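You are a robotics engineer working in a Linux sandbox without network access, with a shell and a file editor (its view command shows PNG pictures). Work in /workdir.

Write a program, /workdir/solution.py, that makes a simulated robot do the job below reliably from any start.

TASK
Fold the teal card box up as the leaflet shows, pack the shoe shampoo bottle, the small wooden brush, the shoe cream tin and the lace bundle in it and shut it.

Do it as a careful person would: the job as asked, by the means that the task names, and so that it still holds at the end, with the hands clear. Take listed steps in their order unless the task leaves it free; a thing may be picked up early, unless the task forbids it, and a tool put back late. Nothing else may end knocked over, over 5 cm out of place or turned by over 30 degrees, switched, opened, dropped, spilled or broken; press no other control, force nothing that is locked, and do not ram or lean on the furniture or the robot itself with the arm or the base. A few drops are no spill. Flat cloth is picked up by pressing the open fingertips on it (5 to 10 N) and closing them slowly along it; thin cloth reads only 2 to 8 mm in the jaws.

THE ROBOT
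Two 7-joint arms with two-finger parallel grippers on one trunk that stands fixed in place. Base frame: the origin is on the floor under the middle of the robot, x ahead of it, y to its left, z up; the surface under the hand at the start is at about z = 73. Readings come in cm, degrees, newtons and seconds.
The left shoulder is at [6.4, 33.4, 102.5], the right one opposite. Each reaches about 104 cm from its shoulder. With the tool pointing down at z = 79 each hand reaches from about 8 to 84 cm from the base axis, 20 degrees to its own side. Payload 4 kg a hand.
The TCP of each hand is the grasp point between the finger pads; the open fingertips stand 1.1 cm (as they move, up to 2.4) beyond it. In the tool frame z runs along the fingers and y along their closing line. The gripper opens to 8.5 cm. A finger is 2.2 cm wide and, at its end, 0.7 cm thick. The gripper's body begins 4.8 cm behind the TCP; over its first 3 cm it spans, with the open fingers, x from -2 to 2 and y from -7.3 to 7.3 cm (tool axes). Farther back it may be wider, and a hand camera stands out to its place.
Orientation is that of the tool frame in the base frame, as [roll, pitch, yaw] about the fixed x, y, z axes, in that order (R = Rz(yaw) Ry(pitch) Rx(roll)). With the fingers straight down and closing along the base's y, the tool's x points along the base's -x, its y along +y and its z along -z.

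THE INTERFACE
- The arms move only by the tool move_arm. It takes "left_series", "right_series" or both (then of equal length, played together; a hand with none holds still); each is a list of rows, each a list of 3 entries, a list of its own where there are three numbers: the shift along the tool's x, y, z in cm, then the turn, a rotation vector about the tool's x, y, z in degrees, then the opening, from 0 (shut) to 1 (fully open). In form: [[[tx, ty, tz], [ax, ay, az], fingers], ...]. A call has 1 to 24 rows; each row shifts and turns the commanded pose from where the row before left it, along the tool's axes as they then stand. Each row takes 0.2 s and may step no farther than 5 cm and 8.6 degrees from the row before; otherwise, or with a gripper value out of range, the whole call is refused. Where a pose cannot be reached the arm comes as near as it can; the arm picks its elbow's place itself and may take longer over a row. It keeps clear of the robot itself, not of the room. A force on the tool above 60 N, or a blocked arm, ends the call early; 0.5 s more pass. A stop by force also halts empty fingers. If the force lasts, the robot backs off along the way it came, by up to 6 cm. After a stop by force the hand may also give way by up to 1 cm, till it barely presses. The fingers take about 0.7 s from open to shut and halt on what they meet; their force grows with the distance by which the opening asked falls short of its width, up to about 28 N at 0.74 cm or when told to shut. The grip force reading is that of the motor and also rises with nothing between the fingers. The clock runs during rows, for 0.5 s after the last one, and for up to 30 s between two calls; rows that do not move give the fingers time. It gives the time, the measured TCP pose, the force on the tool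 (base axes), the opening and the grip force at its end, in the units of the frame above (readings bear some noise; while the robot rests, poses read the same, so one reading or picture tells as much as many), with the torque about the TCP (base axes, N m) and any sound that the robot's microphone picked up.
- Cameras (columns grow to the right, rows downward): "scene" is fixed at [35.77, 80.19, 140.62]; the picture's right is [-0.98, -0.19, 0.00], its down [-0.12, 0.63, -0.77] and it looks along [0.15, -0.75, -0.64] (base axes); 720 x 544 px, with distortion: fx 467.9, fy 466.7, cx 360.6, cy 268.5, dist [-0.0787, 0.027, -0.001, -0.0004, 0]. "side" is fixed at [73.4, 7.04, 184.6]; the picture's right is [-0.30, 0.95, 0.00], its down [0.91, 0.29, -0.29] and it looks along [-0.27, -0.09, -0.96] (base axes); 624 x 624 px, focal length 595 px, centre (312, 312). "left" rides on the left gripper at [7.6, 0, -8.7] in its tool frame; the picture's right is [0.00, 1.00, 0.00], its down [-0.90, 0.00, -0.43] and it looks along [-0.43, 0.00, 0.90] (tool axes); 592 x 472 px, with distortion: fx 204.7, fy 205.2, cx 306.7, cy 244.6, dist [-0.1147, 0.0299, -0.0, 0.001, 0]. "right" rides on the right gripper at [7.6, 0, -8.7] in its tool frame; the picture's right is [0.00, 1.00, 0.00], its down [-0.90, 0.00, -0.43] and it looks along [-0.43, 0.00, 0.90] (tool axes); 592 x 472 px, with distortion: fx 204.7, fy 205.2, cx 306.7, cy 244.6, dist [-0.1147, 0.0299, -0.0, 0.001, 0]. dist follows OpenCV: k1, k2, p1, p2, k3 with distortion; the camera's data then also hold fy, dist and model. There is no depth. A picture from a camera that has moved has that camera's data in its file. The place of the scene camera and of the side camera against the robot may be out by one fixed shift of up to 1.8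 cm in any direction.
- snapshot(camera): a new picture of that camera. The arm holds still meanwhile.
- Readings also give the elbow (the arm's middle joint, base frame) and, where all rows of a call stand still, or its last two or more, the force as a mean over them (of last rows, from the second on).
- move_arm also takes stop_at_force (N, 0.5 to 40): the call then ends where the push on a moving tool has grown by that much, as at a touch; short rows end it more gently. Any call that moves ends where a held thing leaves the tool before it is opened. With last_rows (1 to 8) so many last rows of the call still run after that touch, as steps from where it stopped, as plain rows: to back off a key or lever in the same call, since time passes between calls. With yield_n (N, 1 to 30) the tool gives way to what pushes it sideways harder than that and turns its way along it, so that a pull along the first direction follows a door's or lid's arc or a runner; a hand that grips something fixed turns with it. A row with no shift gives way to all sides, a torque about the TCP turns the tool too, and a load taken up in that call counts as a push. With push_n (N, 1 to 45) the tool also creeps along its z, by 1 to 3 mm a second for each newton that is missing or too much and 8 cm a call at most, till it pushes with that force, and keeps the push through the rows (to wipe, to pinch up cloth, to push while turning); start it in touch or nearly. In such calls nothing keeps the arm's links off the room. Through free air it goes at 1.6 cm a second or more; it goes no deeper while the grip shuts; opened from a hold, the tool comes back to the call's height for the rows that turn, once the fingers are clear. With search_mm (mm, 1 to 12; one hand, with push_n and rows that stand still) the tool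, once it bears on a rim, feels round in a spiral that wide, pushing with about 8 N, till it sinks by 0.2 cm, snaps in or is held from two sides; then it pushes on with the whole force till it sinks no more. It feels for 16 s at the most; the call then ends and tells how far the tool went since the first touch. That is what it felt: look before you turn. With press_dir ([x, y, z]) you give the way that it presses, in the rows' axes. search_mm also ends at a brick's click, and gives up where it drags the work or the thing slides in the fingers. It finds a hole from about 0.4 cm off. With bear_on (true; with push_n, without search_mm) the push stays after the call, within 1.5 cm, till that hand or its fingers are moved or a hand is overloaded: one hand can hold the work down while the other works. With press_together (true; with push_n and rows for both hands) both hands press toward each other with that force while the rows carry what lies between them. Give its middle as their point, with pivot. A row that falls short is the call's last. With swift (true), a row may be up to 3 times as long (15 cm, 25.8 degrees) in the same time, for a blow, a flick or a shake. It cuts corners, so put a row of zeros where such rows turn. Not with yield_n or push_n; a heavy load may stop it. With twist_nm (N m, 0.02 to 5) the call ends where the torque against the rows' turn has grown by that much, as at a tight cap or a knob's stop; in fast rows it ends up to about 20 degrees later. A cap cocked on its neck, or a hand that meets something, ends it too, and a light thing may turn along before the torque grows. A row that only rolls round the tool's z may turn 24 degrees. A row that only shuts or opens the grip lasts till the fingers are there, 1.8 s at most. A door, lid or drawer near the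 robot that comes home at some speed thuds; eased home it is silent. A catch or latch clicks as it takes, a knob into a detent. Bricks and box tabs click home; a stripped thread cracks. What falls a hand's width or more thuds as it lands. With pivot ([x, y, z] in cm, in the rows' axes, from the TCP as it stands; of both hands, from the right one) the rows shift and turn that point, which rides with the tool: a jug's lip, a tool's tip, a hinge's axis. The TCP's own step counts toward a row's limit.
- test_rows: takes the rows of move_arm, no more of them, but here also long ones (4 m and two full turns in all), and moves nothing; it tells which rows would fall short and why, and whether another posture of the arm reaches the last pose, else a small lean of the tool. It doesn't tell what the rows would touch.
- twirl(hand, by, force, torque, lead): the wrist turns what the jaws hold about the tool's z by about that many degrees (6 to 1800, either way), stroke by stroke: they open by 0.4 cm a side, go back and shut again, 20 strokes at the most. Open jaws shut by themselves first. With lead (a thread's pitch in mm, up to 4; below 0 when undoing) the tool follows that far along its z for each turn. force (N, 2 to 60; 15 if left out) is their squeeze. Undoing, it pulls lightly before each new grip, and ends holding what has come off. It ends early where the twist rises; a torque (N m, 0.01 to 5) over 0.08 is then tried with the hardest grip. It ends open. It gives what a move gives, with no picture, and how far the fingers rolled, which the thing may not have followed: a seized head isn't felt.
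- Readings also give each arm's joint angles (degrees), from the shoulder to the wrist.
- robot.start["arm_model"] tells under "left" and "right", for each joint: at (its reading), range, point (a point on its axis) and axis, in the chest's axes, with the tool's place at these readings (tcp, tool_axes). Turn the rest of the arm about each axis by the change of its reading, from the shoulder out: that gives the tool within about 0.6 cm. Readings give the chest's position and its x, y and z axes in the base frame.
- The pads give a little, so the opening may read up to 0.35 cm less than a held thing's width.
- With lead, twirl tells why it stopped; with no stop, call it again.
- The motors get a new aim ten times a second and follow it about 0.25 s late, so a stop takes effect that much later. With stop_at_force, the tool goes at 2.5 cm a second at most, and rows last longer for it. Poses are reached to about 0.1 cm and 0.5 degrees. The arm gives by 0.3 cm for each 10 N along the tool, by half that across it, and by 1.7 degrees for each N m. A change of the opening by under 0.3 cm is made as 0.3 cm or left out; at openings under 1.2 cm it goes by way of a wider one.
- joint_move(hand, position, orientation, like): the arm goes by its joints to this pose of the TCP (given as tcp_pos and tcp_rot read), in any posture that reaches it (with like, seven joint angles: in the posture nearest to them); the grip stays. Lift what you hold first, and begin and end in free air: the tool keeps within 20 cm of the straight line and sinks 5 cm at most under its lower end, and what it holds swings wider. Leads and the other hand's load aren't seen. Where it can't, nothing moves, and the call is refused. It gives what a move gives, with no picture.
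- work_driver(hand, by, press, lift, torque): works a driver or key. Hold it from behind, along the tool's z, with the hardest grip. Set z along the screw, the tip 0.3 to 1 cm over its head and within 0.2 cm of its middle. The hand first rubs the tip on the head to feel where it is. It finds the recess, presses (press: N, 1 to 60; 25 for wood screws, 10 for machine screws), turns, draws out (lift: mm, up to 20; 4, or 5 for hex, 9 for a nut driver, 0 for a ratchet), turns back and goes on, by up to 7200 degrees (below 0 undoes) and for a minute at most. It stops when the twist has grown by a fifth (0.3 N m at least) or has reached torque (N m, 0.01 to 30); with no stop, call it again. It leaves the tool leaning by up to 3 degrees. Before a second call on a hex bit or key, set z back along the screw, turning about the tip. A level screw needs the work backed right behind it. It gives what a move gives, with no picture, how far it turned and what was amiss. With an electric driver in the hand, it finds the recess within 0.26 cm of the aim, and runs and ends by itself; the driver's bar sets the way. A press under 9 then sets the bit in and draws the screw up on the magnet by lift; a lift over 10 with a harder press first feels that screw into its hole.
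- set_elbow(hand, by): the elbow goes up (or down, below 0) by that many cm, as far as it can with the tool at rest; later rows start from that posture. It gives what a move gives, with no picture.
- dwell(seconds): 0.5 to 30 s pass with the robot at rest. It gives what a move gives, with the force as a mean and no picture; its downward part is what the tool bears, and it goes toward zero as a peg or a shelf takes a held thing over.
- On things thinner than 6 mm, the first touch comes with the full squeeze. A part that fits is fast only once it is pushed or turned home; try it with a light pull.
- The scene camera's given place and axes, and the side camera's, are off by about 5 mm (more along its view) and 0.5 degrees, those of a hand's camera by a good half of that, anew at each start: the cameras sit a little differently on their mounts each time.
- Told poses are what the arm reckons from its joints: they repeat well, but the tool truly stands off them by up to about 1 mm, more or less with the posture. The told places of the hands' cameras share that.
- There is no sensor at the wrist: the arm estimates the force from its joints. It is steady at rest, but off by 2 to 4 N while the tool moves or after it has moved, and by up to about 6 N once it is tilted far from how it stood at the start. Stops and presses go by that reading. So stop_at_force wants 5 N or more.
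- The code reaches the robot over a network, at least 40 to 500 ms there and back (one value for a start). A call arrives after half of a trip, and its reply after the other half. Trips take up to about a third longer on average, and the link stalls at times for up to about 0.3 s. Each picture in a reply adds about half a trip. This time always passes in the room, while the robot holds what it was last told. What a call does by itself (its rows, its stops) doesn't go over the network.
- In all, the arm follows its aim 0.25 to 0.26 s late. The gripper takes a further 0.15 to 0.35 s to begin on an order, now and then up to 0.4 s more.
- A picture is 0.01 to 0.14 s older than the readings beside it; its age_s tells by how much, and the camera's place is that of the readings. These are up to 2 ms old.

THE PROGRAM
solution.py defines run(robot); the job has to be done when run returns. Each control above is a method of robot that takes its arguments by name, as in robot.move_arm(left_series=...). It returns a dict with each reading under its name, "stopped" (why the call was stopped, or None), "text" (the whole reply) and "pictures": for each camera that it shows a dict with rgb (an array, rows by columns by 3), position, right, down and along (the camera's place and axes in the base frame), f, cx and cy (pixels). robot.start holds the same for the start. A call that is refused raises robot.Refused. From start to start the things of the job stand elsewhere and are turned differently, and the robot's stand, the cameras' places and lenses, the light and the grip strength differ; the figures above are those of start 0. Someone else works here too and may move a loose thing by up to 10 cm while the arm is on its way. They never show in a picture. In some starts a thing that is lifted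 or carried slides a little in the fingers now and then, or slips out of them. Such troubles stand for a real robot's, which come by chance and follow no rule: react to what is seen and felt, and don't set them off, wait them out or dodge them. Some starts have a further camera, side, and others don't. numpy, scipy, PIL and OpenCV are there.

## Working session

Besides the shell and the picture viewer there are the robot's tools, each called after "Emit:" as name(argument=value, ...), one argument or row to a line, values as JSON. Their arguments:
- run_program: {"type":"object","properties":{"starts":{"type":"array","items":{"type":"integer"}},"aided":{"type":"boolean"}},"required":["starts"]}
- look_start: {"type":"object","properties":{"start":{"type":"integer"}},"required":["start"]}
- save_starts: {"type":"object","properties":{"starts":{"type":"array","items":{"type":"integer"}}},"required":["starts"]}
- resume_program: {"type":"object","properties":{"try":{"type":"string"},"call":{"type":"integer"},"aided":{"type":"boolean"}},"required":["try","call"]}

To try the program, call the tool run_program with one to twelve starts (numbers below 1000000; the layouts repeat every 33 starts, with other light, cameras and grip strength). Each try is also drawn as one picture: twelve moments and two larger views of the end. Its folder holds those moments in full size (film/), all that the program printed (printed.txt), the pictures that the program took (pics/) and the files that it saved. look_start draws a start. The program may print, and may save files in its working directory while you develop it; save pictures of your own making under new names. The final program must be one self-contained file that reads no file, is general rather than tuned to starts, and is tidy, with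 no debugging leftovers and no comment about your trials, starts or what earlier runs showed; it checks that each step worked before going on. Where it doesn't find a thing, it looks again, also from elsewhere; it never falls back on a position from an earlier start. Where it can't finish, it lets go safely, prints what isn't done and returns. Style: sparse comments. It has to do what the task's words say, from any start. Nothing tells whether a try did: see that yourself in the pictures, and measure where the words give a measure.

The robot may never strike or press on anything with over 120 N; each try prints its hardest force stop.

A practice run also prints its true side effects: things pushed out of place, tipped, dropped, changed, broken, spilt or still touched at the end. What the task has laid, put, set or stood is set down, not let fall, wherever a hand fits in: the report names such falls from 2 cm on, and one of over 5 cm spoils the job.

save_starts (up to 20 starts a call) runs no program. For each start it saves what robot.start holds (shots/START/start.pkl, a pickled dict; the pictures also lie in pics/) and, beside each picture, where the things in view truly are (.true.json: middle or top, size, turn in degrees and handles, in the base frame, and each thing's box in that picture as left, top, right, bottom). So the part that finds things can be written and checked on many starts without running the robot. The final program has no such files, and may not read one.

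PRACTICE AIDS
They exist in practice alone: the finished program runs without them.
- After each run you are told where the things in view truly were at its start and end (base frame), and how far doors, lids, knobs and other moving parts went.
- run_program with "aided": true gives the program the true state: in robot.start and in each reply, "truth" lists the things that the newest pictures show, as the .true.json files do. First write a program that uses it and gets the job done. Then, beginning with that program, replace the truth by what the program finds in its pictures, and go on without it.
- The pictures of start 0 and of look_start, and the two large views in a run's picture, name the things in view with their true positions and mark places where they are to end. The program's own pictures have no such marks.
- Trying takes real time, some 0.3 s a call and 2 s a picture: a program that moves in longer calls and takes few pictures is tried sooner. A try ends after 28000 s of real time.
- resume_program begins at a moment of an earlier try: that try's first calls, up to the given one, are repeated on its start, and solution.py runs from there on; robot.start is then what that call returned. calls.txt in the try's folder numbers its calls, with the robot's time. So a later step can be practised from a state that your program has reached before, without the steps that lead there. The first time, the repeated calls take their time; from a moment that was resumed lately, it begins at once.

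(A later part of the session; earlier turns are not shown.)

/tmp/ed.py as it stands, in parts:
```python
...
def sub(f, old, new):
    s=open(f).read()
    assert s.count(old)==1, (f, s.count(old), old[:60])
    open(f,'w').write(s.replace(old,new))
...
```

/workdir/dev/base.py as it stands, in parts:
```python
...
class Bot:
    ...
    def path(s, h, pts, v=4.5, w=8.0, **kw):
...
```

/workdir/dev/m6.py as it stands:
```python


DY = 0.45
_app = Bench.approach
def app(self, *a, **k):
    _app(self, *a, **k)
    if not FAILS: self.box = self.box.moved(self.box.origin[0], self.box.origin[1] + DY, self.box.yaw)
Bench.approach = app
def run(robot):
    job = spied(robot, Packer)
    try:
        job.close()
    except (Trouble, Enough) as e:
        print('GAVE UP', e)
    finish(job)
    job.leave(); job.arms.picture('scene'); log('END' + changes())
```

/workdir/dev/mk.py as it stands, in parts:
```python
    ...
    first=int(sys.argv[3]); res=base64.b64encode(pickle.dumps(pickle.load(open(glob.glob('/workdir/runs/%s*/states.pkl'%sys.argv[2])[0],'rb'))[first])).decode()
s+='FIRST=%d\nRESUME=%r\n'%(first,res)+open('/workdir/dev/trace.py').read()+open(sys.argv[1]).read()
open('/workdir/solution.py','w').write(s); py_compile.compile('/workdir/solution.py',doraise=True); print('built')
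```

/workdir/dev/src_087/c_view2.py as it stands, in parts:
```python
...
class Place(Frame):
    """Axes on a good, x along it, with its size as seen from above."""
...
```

Emit:
resume_program(
  try="052_start73",
  call=341,
  aided=true,
)

```text
start 73: the program crashed; ended at 648 s after 0 calls; force stops 0; side effects: none; picture: runs/089_start73/film.png
truly, at the start (base frame, cm): teal card box middle [60.6, 23.8, 73.1], turned -24.0 degrees; shoe shampoo bottle middle [56.2, -26.4, 74.4], turned 35.0 degrees; teal card box inside top [60.7, 23.9, 73.3], turned -24.0 degrees; small wooden brush middle [59.9, -31.9, 74.5], turned 30.0 degrees; shoe cream tin middle [63.6, -37.8, 74.4], turned 33.0 degrees; lace bundle middle [67.4, -43.6, 74.3], turned 37.0 degrees; cream goods tray middle [61.7, -34.8, 73.6], turned 33.0 degrees; teal card box inner wall middle [53.0, 6.9, 73.1], turned to 0.0 degrees (shut 90.0, open 0.0); teal card box left front ear middle [43.9, 18.5, 73.1], turned to -0.0 degrees (shut 90.0, open 0.0); teal card box wall top middle [54.3, 9.8, 73.1], turned to -0.0 degrees (shut 90.0, open 0.0); teal card box front wall middle [55.6, 12.8, 73.1], turned to -0.0 degrees (shut 90.0, open 0.0); teal card box left side middle [48.8, 29.2, 73.1], turned to 0.0 degrees (shut 90.0, open 0.0); teal card box right front ear middle [67.6, 7.6, 73.1], turned to -0.0 degrees (shut 90.0, open 0.0)
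truly, at the end (base frame, cm): teal card box middle [50.5, 3.8, 73.1], turned 0.0 degrees; shoe shampoo bottle middle [45.2, 4.5, 74.3], turned 90.0 degrees; teal card box inside top [50.5, 4.0, 73.3], turned 0.0 degrees; small wooden brush middle [56.4, 2.3, 74.4], turned 90.0 degrees; shoe cream tin middle [50.6, 9.3, 74.3], turned 127.0 degrees; lace bundle middle [50.9, 1.3, 74.2], turned 90.0 degrees; teal card box wall top middle [50.6, -5.0, 79.0], turned to 83.8 degrees (shut 90.0, open 0.0); teal card box inner wall middle [50.6, -4.6, 76.2], turned to 95.5 degrees (shut 90.0, open 0.0); teal card box front wall middle [50.6, -5.4, 76.1], turned to 89.5 degrees (shut 90.0, open 0.0); teal card box lid flap middle [50.4, 32.8, 88.2], turned to 45.7 degrees (shut 90.0, open 0.0); teal card box right front ear middle [57.8, -5.0, 76.1], turned to 89.6 degrees (shut 90.0, open 0.0); teal card box left front ear middle [43.3, -5.0, 76.1], turned to 89.6 degrees (shut 90.0, open 0.0); teal card box right side middle [60.7, 3.9, 76.1], turned to 88.9 degrees (shut 90.0, open 0.0); teal card box left side middle [40.3, 3.8, 76.1], turned to 88.9 degrees (shut 90.0, open 0.0); teal card box left lid wing middle [40.9, 24.1, 83.2], turned to 95.0 degrees (shut 90.0, open 0.0); teal card box right back ear middle [57.8, 12.8, 76.1], turned to 87.6 degrees (shut 90.0, open 0.0)
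truly, parts that move: teal card box inner wall turns from 90 (shut) to 0 (open) degrees: 0 at the start, 0 to 129.5 on the way, 95.5 at the end; teal card box left front ear turns from 90 (shut) to 0 (open) degrees: -0 at the start, -48.8 to 150.8 on the way, 89.6 at the end; teal card box wall top turns from 90 (shut) to 0 (open) degrees: -0 at the start, -0.6 to 85.8 on the way, 83.8 at the end; teal card box front wall turns from 90 (shut) to 0 (open) degrees: -0 at the start, -0.5 to 90.4 on the way, 89.5 at the end; teal card box left side turns from 90 (shut) to 0 (open) degrees: 0 at the start, -0.1 to 151.9 on the way, 88.9 at the end; teal card box right front ear turns from 90 (shut) to 0 (open) degrees: -0 at the start, -47.8 to 150.2 on the way, 89.6 at the end; teal card box lid turns from 90 (shut) to 0 (open) degrees: 0 at the start, -0.6 to 0.2 on the way, -0.6 at the end; teal card box left lid wing turns from 90 (shut) to 0 (open) degrees: 0 at the start, -0.2 to 160.9 on the way, 95 at the end
Traceback (most recent call last):
  File "solution.py", line 1695, in run
    job = spied(robot, Packer)
  File "solution.py", line 1670, in spied
    job.goods = {k: v and Place(*v) for k, v in d.pop('goods', {}).items()}
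                          ~~~~~^^^^
TypeError: Place.__init__() missing 2 required positional arguments: 'length' and 'width'
```

```bash
cd /workdir && cut -c1-140 $(ls -d runs/089_*)/trace.txt | grep -v -E "withdraw|inspect:89" | sed -n 8,60p
```

```text
(no output)
```

```bash
cd /workdir && python3 - <<'EOF'
import sys; sys.path.insert(0,'tools')
from ed import *
sub('dev/trace.py',"{k: v and Place(*v) for k, v in d.pop('goods', {}).items()}","{k: v and Place(*v) for k, v in d.pop('goods', {}).items() if not v or len(v) > 4}")
EOF
grep -n "37, 31\|stop_at_force=20" src/g_pack.py; python3 dev/mk.py dev/m6.py 052_start73 341
```

```text
186:        for lean in (37, 31, 27):
192:        arms.go('right', finger(-4, 5.9, 0), speed=2.5, settle=1, stop_at_force=20)
built
```

Emit:
resume_program(
  try="052_start73",
  call=341,
  aided=true,
)

```text
start 73: the program ran to its end; ended at 733 s after 34 calls; force stops 0; side effects: none; picture: runs/090_start73/film.png
truly, at the start (base frame, cm): teal card box middle [60.6, 23.8, 73.1], turned -24.0 degrees; shoe shampoo bottle middle [56.2, -26.4, 74.4], turned 35.0 degrees; teal card box inside top [60.7, 23.9, 73.3], turned -24.0 degrees; small wooden brush middle [59.9, -31.9, 74.5], turned 30.0 degrees; shoe cream tin middle [63.6, -37.8, 74.4], turned 33.0 degrees; lace bundle middle [67.4, -43.6, 74.3], turned 37.0 degrees; cream goods tray middle [61.7, -34.8, 73.6], turned 33.0 degrees; teal card box inner wall middle [53.0, 6.9, 73.1], turned to 0.0 degrees (shut 90.0, open 0.0); teal card box left front ear middle [43.9, 18.5, 73.1], turned to -0.0 degrees (shut 90.0, open 0.0); teal card box wall top middle [54.3, 9.8, 73.1], turned to -0.0 degrees (shut 90.0, open 0.0); teal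 card box front wall middle [55.6, 12.8, 73.1], turned to -0.0 degrees (shut 90.0, open 0.0); teal card box left side middle [48.8, 29.2, 73.1], turned to 0.0 degrees (shut 90.0, open 0.0); teal card box right front ear middle [67.6, 7.6, 73.1], turned to -0.0 degrees (shut 90.0, open 0.0)
truly, at the end (base frame, cm): teal card box middle [50.5, 3.8, 73.1], turned 0.0 degrees; shoe shampoo bottle middle [45.1, 4.4, 74.3], turned 90.0 degrees; shoe cream tin middle [50.6, 9.2, 74.3], turned 127.0 degrees; lace bundle middle [50.9, 1.3, 74.2], turned 90.0 degrees; teal card box wall top middle [50.5, -5.0, 79.0], turned to 83.6 degrees (shut 90.0, open 0.0); teal card box front wall middle [50.5, -5.4, 76.1], turned to 89.5 degrees (shut 90.0, open 0.0); teal card box inner wall middle [50.5, -4.7, 76.2], turned to 95.6 degrees (shut 90.0, open 0.0); teal card box lid flap middle [50.5, -4.2, 76.2], turned to 87.0 degrees (shut 90.0, open 0.0); teal card box lid middle [50.5, 4.5, 78.8], turned to 92.9 degrees (shut 90.0, open 0.0); teal card box left lid wing middle [41.0, 4.2, 76.5], turned to 94.6 degrees (shut 90.0, open 0.0); teal card box left side middle [40.3, 3.8, 76.1], turned to 89.4 degrees (shut 90.0, open 0.0); cream goods tray middle [61.7, -34.8, 73.6], turned 33.0 degrees; teal card box right lid wing middle [60.0, 4.2, 76.5], turned to 94.8 degrees (shut 90.0, open 0.0); teal card box right side middle [60.7, 3.9, 76.1], turned to 89.4 degrees (shut 90.0, open 0.0); teal card box left back ear middle [43.2, 12.6, 76.1], turned to 89.6 degrees (shut 90.0, open 0.0); teal card box back wall middle [50.4, 13.1, 76.1], turned to 87.9 degrees (shut 90.0, open 0.0)
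truly, parts that move: teal card box inner wall turns from 90 (shut) to 0 (open) degrees: 0 at the start, 0 to 95.6 on the way, 95.6 at the end; teal card box left front ear turns from 90 (shut) to 0 (open) degrees: -0 at the start, -0 to 89.6 on the way, 89.6 at the end; teal card box wall top turns from 90 (shut) to 0 (open) degrees: -0 at the start, -0 to 83.8 on the way, 83.6 at the end; teal card box front wall turns from 90 (shut) to 0 (open) degrees: -0 at the start, -0 to 89.6 on the way, 89.5 at the end; teal card box left side turns from 90 (shut) to 0 (open) degrees: 0 at the start, 0 to 89.4 on the way, 89.4 at the end; teal card box right front ear turns from 90 (shut) to 0 (open) degrees: -0 at the start, -0 to 89.6 on the way, 89.6 at the end; teal card box lid flap turns from 90 (shut) to 0 (open) degrees: 45.7 at the start, 45.7 to 103.5 on the way, 87 at the end; teal card box right side turns from 90 (shut) to 0 (open) degrees: 88.9 at the start, 88.9 to 89.4 on the way, 89.4 at the end
end 373 727.9 []
```

```bash
cd /workdir && cut -c1-140 $(ls -d runs/090_*)/trace.txt | grep -v -E "withdraw|inspect:89" | sed -n 8,60p
```

```text
351 673 crease_lid:1495 l(-0.0 1.2 11.40|1 1 3|w0.0) BW=90 LID=60 FL=47
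353 682 crease_lid:1498 l(-0.0 22.3 19.01|-1 -0 -1|w0.0) LID=30
354 686 shut:1518 l(0.0 20.1 8.99|-1 -2 1|w8.0) BW=45
355 690 shut:1519 l(-0.0 6.4 6.27|0 -0 0|w8.0) lbe=90 rbe=90 BW=90 LID=62
356 692 shut:1521 r(0.0 -16.1 8.83|1 0 -0|w0.0)
357 697 shut:1522 r(-0.0 -9.0 6.54|0 -4 -0|w0.0) LID=60 FL=90
358 698 shut:1524 l(-0.0 6.3 6.17|-2 3 6|w8.1) LID=66 FL=100
359 699 shut:1524 l(-0.0 6.0 5.78|-2 2 4|w8.1) LID=74 FL=104
360 700 shut:1524 l(0.0 5.9 5.58|-2 4 6|w8.2) BW=87 LID=81 FL=98
361 702   ! stopped in row 4 (left hand): the held thing left the tool; the commanded pose is now the measured one
362 703 shut:1525 r(-0.1 -13.3 7.36|0 1 -1|w0.0) FL=94
363 704 shut:1526 l(-0.0 5.6 5.20|0 1 2|w8.0) LID=86 [50.5 3.8 73.1 y0 t0]
364 706 shut:1527 l(-0.0 11.4 17.67|-0 -0 -2|w8.0) FL=92
365 707 shut:1528 r(-0.0 -6.2 12.01|-0 -0 1|w0.0)
366 711 shut:1529 r(-0.0 -6.3 5.91|1 -0 3|w0.0) LID=93 FL=87
368 717 shut:1531 r(-0.0 -6.3 6.94|-1 0 -1|w0.0)
370 724 check_lid:1537 l(-13.9 5.9 21.87|-0 1 1|w8.3) r(13.9 -7.1 21.98|0 0 -1|w8.5)
373 728 LOOK check_lid:1540 l seen 238 sh 0.75 wr 0.001 db 0.02 err -0.03 -0.12 0.1 lbe-4 lw+3 cpu0.3
374 733 leave:1560 l(-4.2 48.2 29.98|-1 0 -0|w0.0) r(-4.7 -23.8 29.99|0 1 -1|w0.0)
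375 733 END
```

```bash
cd /workdir; cp -r src dev/src_091; cat dev/final.sh; dev/final.sh; wc solution.py; grep -n "#" solution.py | head -100
```

```text
#!/bin/bash
cd /workdir && cat src/*.py | grep -v "found.score = score" > solution.py && python3 -m py_compile solution.py && echo "final built: $(wc -l < solution.py) lines"
final built: 1573 lines
 1573  9526 78294 solution.py
69:# The blank in its own axes: x across it, y from the front wall to the lid.
531:# Balls (x, y, z, radius in the tool's axes) that cover fingers, gripper, camera and wrist.
696:            # Card that is meant to slide in the jaws counts as a lost load, too.
936:            # An arm that lags much farther behind its aim counts as blocked.
987:# The folds of the rolled front wall when it is let go, without and with its tabs in their slots.
1051:        # A push toward the robot makes the arm rise, so the finger is sent deeper to keep it on the table.
1111:        # The fingers open late: moving on at once would drag the card along.
1330:        # The rising back wall can lever the front wall's tabs out.
```

```bash
cd /workdir; sed -n 1,420p solution.py
```

```text
"""Folds the teal card box, packs the four goods in it and shuts it."""
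import math
import re
from contextlib import suppress
from functools import partial

import cv2
import numpy as np
from scipy.spatial.transform import Rotation

HANDS = ('left', 'right')
OTHER = {'left': 'right', 'right': 'left'}
SHOULDER = {'left': np.array([6.4, 33.4, 102.5]), 'right': np.array([6.4, -33.4, 102.5])}
FOLDED, STRETCHED = 25.4, 70.8
FULL = 8.5
TABLE = 73.0
UP = np.array([0.0, 0.0, 1.0])


class Trouble(Exception):
    pass


def sin(deg):
    return math.sin(math.radians(deg))


def cos(deg):
    return math.cos(math.radians(deg))


def wrap(deg):
    return (deg + 180.0) % 360.0 - 180.0


def turn(vector):
    return Rotation.from_rotvec(np.asarray(vector, float), degrees=True).as_matrix()


def rotvec(matrix):
    return Rotation.from_matrix(matrix).as_rotvec(degrees=True)


def way(deg):
    return np.array([cos(deg), sin(deg), 0.0])


class Frame:
    """Level axes on the table."""

    def __init__(self, x, y, yaw):
        self.origin = np.array([x, y, TABLE], float)
        self.yaw = float(yaw)
        self.axes = turn([0, 0, yaw])

    def point(self, *p):
        return self.origin + self.axes @ np.array(p, float)

    def local(self, p):
        return (np.asarray(p, float) - self.origin) @ self.axes

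    def pose(self, tip, heading, lean=(0.0, 0.0), width=0.0):
        return Pose(self.point(*tip), heading + self.yaw, self.axes[:2, :2] @ np.array(lean, float), width)

    def at(self, x, y, yaw):
        return Frame(*self.point(x, y, 0)[:2], self.yaw + yaw)


# The blank in its own axes: x across it, y from the front wall to the lid.
CARD = 0.3


class Panel:
    def __init__(self, parent, hinge, outward, outline):
        self.parent, self.outward = parent, outward
        self.hinge = np.array([*hinge, CARD / 2])
        corners = np.array(outline, float)
        if cv2.contourArea(corners.astype(np.float32), True) < 0:
            corners = corners[::-1]
        rim, out = [], []
        for a, b in zip(corners, np.roll(corners, -1, 0)):
            length = np.linalg.norm(b - a)
            count = max(1, round(length / 0.8))
            rim += [a + (b - a) * (i + 0.5) / count for i in range(count)]
            out += [[(b - a)[1] / length, -(b - a)[0] / length, 0.0]] * count
        self.rim = np.c_[rim, np.full(len(rim), CARD / 2)]
        self.out = np.array(out)
        self.border = np.array([[*(a + (b - a) * k / 4), CARD / 2]
                                for a, b in zip(corners, np.roll(corners, -1, 0)) for k in range(4)])
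        low, high = corners.min(0), corners.max(0)
        count = np.maximum(np.round((high - low) / 2.8), 1).astype(int)
        grid = (np.stack(np.meshgrid(*map(np.arange, count)), -1).reshape(-1, 2) + 0.5) * (high - low) / count + low
        inside = [p for p in grid if cv2.pointPolygonTest(corners.astype(np.float32), tuple(p), False) > 0]
        self.inside = np.c_[inside, np.full(len(inside), CARD / 2)]


def mirrored(half):
    return half + [(-x, y) for x, y in reversed(half)]


def cut_panels():
    panels = {
        'floor': Panel(None, (0, 0), 0, mirrored([(10.15, -9.16), (10.15, 9.15)])),
        'front': Panel('floor', (0, -9.16), -90, mirrored([(10.15, -9.16), (10.15, -14.97)])),
        'top': Panel('front', (0, -14.97), -90, mirrored([(9.8, -14.97), (9.8, -15.65)])),
        'inner': Panel('top', (0, -15.65), -90, mirrored(
            [(9.8, -15.65), (9.5, -21.35), (7.3, -21.35), (7.1, -21.68), (4.1, -21.68), (3.9, -21.35)])),
        'back': Panel('floor', (0, 9.15), 90, mirrored([(10.15, 9.15), (10.15, 14.96)])),
        'lid': Panel('back', (0, 14.96), 90, mirrored([(9.7, 14.96), (9.7, 32.25)])),
        'flap': Panel('lid', (0, 32.25), 90, mirrored([(9.25, 32.25), (8.1, 37.5)]))}
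    wing = [(9.7, 15.6), (11.4, 16.3), (12.6, 17.5), (13.8, 19.3), (14.8, 21.3), (14.8, 29.8), (9.7, 31.8)]
    ear = [(10.4, 8.82), (15.85, 8.82), (15.85, 12.8), (14.8, 14.85), (10.4, 14.85)]
    for s in (1, -1):
        panels['side', s] = Panel('floor', (s * 10.15, 0), 90 - s * 90,
                                  [(s * x, y) for x, y in ((10.15, -8.82), (15.95, -8.82), (15.95, 8.82), (10.15, 8.82))])
        panels['wing', s] = Panel('lid', (s * 9.7, 25.5), 90 - s * 90, [(s * x, y) for x, y in wing])
        for e in (1, -1):
            panels['ear', s, e] = Panel(('side', s), (s * 13, e * 8.82), e * 90, [(s * x, e * y) for x, y in ear])
    return panels


PANELS = cut_panels()


class Box(Frame):
    """Where the blank lies and how far each panel is folded up."""

    def __init__(self, x, y, yaw, folds=None):
        super().__init__(x, y, yaw)
        self.folds = dict(folds or dict.fromkeys(PANELS, 0.0))

    def moved(self, x, y, yaw):
        return Box(x, y, yaw, self.folds)

    def crease(self, name):
        """Axes on a panel's crease, with x pointing out along the flat panel."""
        return self.at(*PANELS[name].hinge[:2], PANELS[name].outward)

    def placed(self):
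        """For each panel the rotation and shift from the flat blank to the base frame."""
        out = {None: (self.axes, self.origin)}
        for name, panel in PANELS.items():
            axes, shift = out[panel.parent]
            if self.folds[name]:
                fold = turn(way(panel.outward - 90) * self.folds[name])
                axes, shift = axes @ fold, shift + axes @ (panel.hinge - fold @ panel.hinge)
            out[name] = axes, shift
        del out[None]
        return out

    def points(self, kind):
        return np.vstack([getattr(PANELS[name], kind) @ axes.T + shift for name, (axes, shift) in self.placed().items()])


class View:
    """A picture and its camera. The correction is a shift and a turn of the camera on its mount."""

    def __init__(self, camera, picture, correction=np.zeros(6)):
        self.camera = camera
        self.told = np.array(picture['position'], float), np.array([picture[k] for k in ('right', 'down', 'along')], float)
        self.focal = np.array([picture['f'], picture.get('fy') or picture['f']])
        self.centre = np.array([picture['cx'], picture['cy']])
        self.dist = np.zeros(5) if picture.get('dist') is None else np.array(picture['dist'], float)
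        self.correct(correction)
        self.rgb = cv2.GaussianBlur(np.asarray(picture['rgb'])[..., :3].astype(np.float32), (0, 0), 0.6)
        self.rgb *= self.balance()
        red, green, blue = np.moveaxis(self.rgb, 2, 0)
        self.teal = (green - red) / (green + red + 20)
        self.warm = (red - blue) / (red + blue + 20)
        pixels = np.stack(np.meshgrid(*map(np.arange, red.shape[::-1])), -1)
        card = (self.teal > 0.15) & (self.warm < -0.65 * self.teal) & self.bare(pixels)
        self.blobs = cv2.connectedComponents(card.astype(np.uint8))[1]

    def balance(self):
        """Gains that take the colour cast out, by the bare wood in front of the robot."""
        x, y = np.meshgrid(np.arange(45, 72, 0.5), np.arange(-45, 55, 0.5))
        pixels = self.project(np.stack([x, y, np.full(x.shape, TABLE)], -1))
        colours = np.log(self.sample(self.rgb, pixels)[self.bare(pixels)] + 1)
        hues = colours - colours[:, 1:2]
        wood = (hues[:, 0] > 0.02) & (hues[:, 0] - hues[:, 2] > 0.22) & (colours[:, 1] > 3.8)
        return np.exp(np.array([0.21, 0, -0.3]) - np.median(hues[wood], 0)) if wood.sum() > 200 else 1.0

    def correct(self, correction):
        self.position = self.told[0] + correction[:3] @ self.told[1]
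        self.axes = turn(correction[3:]) @ self.told[1]

    def project(self, points):
        d = (np.asarray(points, float) - self.position) @ self.axes.T
        depth = np.maximum(d[..., 2], 1e-3)
        x, y = d[..., 0] / depth, d[..., 1] / depth
        far = np.maximum(np.hypot(x, y) / 2.4, 1)
        x, y = x / far, y / far
        k1, k2, p1, p2, k3 = self.dist
        r2 = x * x + y * y
        scale = 1 + r2 * (k1 + r2 * (k2 + r2 * k3))
        return np.stack([x * scale + 2 * p1 * x * y + p2 * (r2 + 2 * x * x),
                         y * scale + p1 * (r2 + 2 * y * y) + 2 * p2 * x * y], -1) * self.focal + self.centre

    def sample(self, image, pixels, outside=0.0):
        pixels = pixels.astype(np.float32)
        return cv2.remap(image, pixels[..., 0], pixels[..., 1], cv2.INTER_LINEAR,
                         borderMode=cv2.BORDER_CONSTANT, borderValue=[outside] * 3)

    def rim_points(self, box):
        """The rims of the panels' faces that look toward this camera, and the outward directions there."""
        rims, outs, borders = [], [], []
        for name, (axes, shift) in box.placed().items():
            panel = PANELS[name]
            facing = (self.position - axes @ panel.hinge - shift) @ axes[:, 2]
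            shift = shift + axes[:, 2] * math.copysign(CARD / 2, facing)
            rims.append(panel.rim @ axes.T + shift)
            outs.append(panel.out @ axes.T)
            borders.append(panel.border @ axes.T + shift)
        return np.vstack(rims), np.vstack(outs), borders

    def silhouette(self, borders):
        mask = np.zeros(self.teal.shape, np.uint8)
        for border in borders:
            cv2.fillPoly(mask, [np.round(self.project(border) * 8).astype(np.int32)], 1, shift=3)
        return mask

    def bare(self, pixels):
        """Whether these pixels are clear of the hand that carries the camera."""
        slope = (pixels - self.centre) / self.focal
        return (slope[..., 1] < 0.12 + 0.6 * np.maximum(abs(slope[..., 0]) - 0.6, 0)) | (self.camera not in HANDS)

    def match(self, box, reach):
        """Pairs the model's outline with the teal outline in the picture, up to reach (cm) away."""
        rims, outs, borders = self.rim_points(box)
        mask = self.silhouette(borders)
        pixels = self.project(rims)
        normals = np.vstack([axes[:, 2] + 0 * PANELS[name].rim for name, (axes, _) in box.placed().items()])
        along = self.project(rims + np.cross(normals, outs) * 0.1) - pixels
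        across = along[:, ::-1] * [1, -1] / np.maximum(np.linalg.norm(along, axis=1, keepdims=True), 1e-9)
        across *= np.sign(np.sum(across * (self.project(rims + outs * 0.1) - pixels), 1, keepdims=True))
        probe = pixels[:, None] + across[:, None] * np.array([2.5, 4.5])[:, None]
        index = np.flatnonzero(self.sample(mask.astype(np.float32), probe, 1.0).max(1) < 0.3)
        if not len(index):
            return index, pixels[index], across[index], 0
        pixels, across = pixels[index], across[index]
        scale = self.focal[0] / np.linalg.norm(rims[index] - self.position, axis=1)
        limit = np.clip(reach * scale, 2, 40)
        steps = np.arange(-limit.max() - 2, limit.max() + 2.1, 0.5)
        line = pixels[:, None] + across[:, None] * steps[:, None]
        teal = self.sample(self.teal, line, np.nan)
        light = self.sample(self.rgb, line).sum(2)
        inner, outer = teal[:, :-8], teal[:, 8:]
        fall = np.nan_to_num(teal[:, 2:-6] - teal[:, 6:-2])
        steps = steps[4:-4]
        good = (inner > 0.1) & (outer < 0.06) & (light[:, 8:] > 0.45 * light[:, :-8]) & (abs(steps) <= limit[:, None])
        good[:, 1:-1] &= (fall[:, 1:-1] >= fall[:, :-2]) & (fall[:, 1:-1] >= fall[:, 2:]) & (fall[:, 1:-1] > 0.05)
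        good[:, [0, -1]] = False
        rows = np.flatnonzero(good.any(1))
        best = np.where(good, abs(steps), np.inf).argmin(1)[rows]
        a, b, c = (fall[rows, best + k] for k in (-1, 0, 1))
        offset = steps[best] + 0.25 * (a - c) / np.minimum(a - 2 * b + c, -1e-6)
        return index[rows], pixels[rows] + across[rows] * offset[:, None], across[rows], len(index)


def search_box(views, box, shift, swing):
    """Tries places within shift (cm) and swing (degrees) for the one that covers most teal and least wood."""
    body = (box.points('inside') - box.origin) @ box.axes
    maps = [np.clip(v.teal / 0.15, 0, 1) - np.clip((v.warm - 0.1) / 0.1, 0, 1) for v in views]
    while True:
        step = max(shift / 8, 0.5)
        grid = np.arange(-shift, shift + 1e-6, step)
        places = box.origin + np.array([(x, y, 0) for x in grid for y in grid])
        best = []
        for yaw in box.yaw + np.linspace(-swing, swing, 2 * math.ceil(swing / step / 2.5) + 1):
            points = places[:, None] + body @ turn([0, 0, yaw]).T
            score = sum(v.sample(m, v.project(points)).mean(1) for v, m in zip(views, maps))
            best.append((score.max(), *places[score.argmax()][:2], yaw))
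        box = box.moved(*max(best)[1:])
        if step <= 1:
            return box
        shift, swing = step * 1.5, min(swing, step * 4)


def fit_box(views, box, loose=None, reach=2.0, corrections=None):
    """Fits the box's place, the folds in loose (name: doubt in degrees) and, if given, the cameras' corrections.

    The result's seen is the length of outline that fits, its doubt the largest uncertainty of its place (both cm).
    """
    loose = loose or {}
    cameras = list(corrections or {})
    prior = np.r_[box.origin[:2], box.yaw, 0.0, [box.folds[n] for n in loose], np.zeros(6 * len(cameras))]
    spread = np.r_[3.0, 3.0, 8.0, 0.1, list(loose.values()), np.tile([0.25, 0.25, 0.5, 0.25, 0.25, 0.25], len(cameras))]

    def unpack(p):
        for view in views:
            if view.camera in cameras:
                corrections[view.camera] = p[4 + len(loose):].reshape(-1, 6)[cameras.index(view.camera)]
                view.correct(corrections[view.camera])
        return Box(*p[:3], {**box.folds, **dict(zip(loose, p[4:]))})

    def misses(p, matches):
        model = unpack(p)
        return np.concatenate([np.sum((v.project(v.rim_points(model)[0][index]) - goal) * across, 1) + p[3]
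                               for v, (index, goal, across, _) in zip(views, matches)])

    p = prior.copy()
    for near in [r for r in (reach, reach, reach * 0.7, reach * 0.5, reach * 0.3) if r > 0.5] + [0.5, 0.4, 0.4]:
        matches = [view.match(unpack(p), near) for view in views]
        miss = misses(p, matches)
        slope = np.stack([(misses(p + d, matches) - miss) / 0.01 for d in np.eye(len(p)) * 0.01], 1)
        change = np.zeros(len(p))
        for width in (near * 6, near * 3, near * 2, near * 2):
            weight = 1 / (1 + ((miss + slope @ change) / width) ** 2) ** 2
            normal = slope.T @ (slope * weight[:, None]) + np.diag(spread ** -2.0)
            change = np.linalg.solve(normal, (prior - p) / spread ** 2 - slope.T @ (miss * weight))
        p = p + change
    result = unpack(p)
    doubt = np.sqrt(np.diag(np.linalg.inv(normal)))
    result.seen = 0.8 * np.sum(abs(misses(p, matches)) < 1.2)
    result.share = result.seen / max(0.8 * sum(m[3] for m in matches), 1)
    result.doubt = max(doubt[0], doubt[1], doubt[2] / 4)
    return result


def mismatch(views, box):
    """The share of the box's picture that the model contradicts."""
    wrong = total = 0
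    for view in views:
        mask = view.silhouette(view.rim_points(box)[2]) > 0
        blob = np.isin(view.blobs, np.unique(view.blobs[mask & (view.blobs > 0)]))
        wood = cv2.connectedComponents((view.warm > 0.18).astype(np.uint8))[1]
        table = np.isin(wood, np.unique(wood[~mask & (wood > 0)]))
        wrong += np.sum(blob & ~mask) + np.sum(mask & table)
        total += np.sum(blob | mask & table)
    return wrong / max(total, 1)


def scan_folds(views, box, ranges):
    """Tries each named fold through its range and keeps what fits the pictures best."""
    for name, (low, high) in ranges.items():
        trials = [Box(*box.origin[:2], box.yaw, {**box.folds, name: angle})
                  for angle in [box.folds[name], *np.linspace(low, high, math.ceil((high - low) / 12) + 1)]]
        box = min(trials, key=lambda trial: mismatch(views, trial) + (0.002 if trial is not trials[0] else 0))
    return box


def locate(views, box, loose, ranges):
    """The box near where it was, or None. The search widens until a fit is clean."""
    fits = []
    for shift in (0, 4, 8, 14):
        guess = search_box(views, box, shift, 2.5 * shift) if shift else box
        if ranges:
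            guess = scan_folds(views, fit_box(views, guess, loose, 1.0), ranges)
        if shift:
            guess = fit_box(views, guess, loose, 3.0)
        found = fit_box(views, guess, loose)
        found.wrong = mismatch(views, found)
        if found.wrong < min(0.004 * (found.seen - 20), 0.06) and found.doubt < 0.25:
            fits.append(found)
            if found.wrong < 0.012 and found.seen > 28:
                break
    return max(fits, key=lambda fit: fit.seen * (1 - 8 * fit.wrong), default=None)


def find_blank(views, *guesses):
    """The flat blank anywhere on the table, or None."""
    guesses += tuple(search_box(views, Box(56, 18, yaw), 32, 15) for yaw in range(0, 360, 30))
    fits = [fit_box(views, guess, corrections={view.camera: None for view in views}) for guess in guesses]
    best = max(fits, key=lambda box: box.seen)
    return best if best.share > 0.5 and best.seen > 80 else None


def find_edge(views):
    """The x of the table's near edge, or None."""
    xs, ys = np.arange(18, 56, 0.1), np.arange(-40, 55, 1.0)
    points = np.stack(np.broadcast_arrays(xs[:, None], ys, TABLE), -1)
    score = 0
    for view in views:
        pixels = view.project(points)
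        warm, teal = view.sample(view.warm, pixels, np.nan), view.sample(view.teal, pixels, np.nan)
        rise = np.where((teal[:-8] < 0.05) & (warm[8:] > 0.15), np.clip(warm[8:] - warm[:-8], -0.15, 0.15), 0)
        score = score + np.nan_to_num(rise).mean(1)
    return xs[score.argmax() + 4] if score.max() > 0.02 else None


def rounded_box(x, y, length, width, radius):
    """Signed distance to a rounded rectangle."""
    dx, dy = abs(x) - length / 2 + radius, abs(y) - width / 2 + radius
    return np.hypot(np.maximum(dx, 0), np.maximum(dy, 0)) + np.minimum(np.maximum(dx, dy), 0) - radius


class Good:
    """One of the goods: its size, its place in the box, and the steps in colour across its outline.

    A step is (feature, inner patch, outer patch), a patch is (x from, x to, y from, y to) in one quarter of the top.
    """

    def __init__(self, name, size, place, lean, steps, least):
        self.name, self.place, self.lean, self.least = name, place, lean, least
        self.length, self.width, self.height = size
        self.steps = steps


GOODS = (
    Good('shoe shampoo bottle', (11.0, 3.8, 2.1), (-5.6, -0.8), 12, (
        ('yellow', (2.7, 3.5, 0, 1.6), (3.5, 4.3, 0, 1.6)), ('yellow', (0, 3.2, 1.3, 1.9), (0, 3.2, 1.9, 2.5))), 0.18),
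    Good('small wooden brush', (9.0, 3.2, 2.3), (5.8, -1.8), -12, (
        ('wood', (3.3, 4.3, 0, 0.8), (4.5, 5.3, 0, 0.8)), ('wood', (0, 1.8, 0.6, 1.4), (0, 1.8, 1.6, 2.4)),
        ('wood', (1.8, 3.4, 0.5, 1.3), (1.8, 3.4, 1.5, 2.3))), 0.3),
    Good('lace bundle', (8.4, 2.8, 1.8), (0.2, -2.8), 0, (
        ('tan', (0.6, 1.6, 0, 1.2), (1.6, 2.6, 0, 1.2)), ('tan', (0, 1.4, 0, 1.2), (2.6, 3.8, 0, 0.8)),
        ('cord', (1.7, 3.3, 0.3, 1.3), (1.7, 3.3, 1.5, 2.3)), ('wood', (0, 1.4, 0.6, 1.4), (0, 1.4, 1.6, 2.4))), 0.19),
    Good('shoe cream tin', (5.4, 5.4, 2.0), (0.0, 5.0), 0, (
        ('blue', (1.7, 2.5, 0, 0.8), (2.5, 3.3, 0, 0.8)), ('blue', (0, 0.8, 1.7, 2.5), (0, 0.8, 2.5, 3.3)),
        ('blue', (1.1, 1.7, 1.1, 1.7), (1.9, 2.5, 1.9, 2.5))), 0.12))


class Place(Frame):
    """Axes on a good, x along it, with its size as seen from above."""

    def __init__(self, x, y, yaw, length, width, tumbled=False):
        super().__init__(x, y, yaw)
        self.length, self.width, self.tumbled = length, width, tumbled
        self.round = length < width + 1
```

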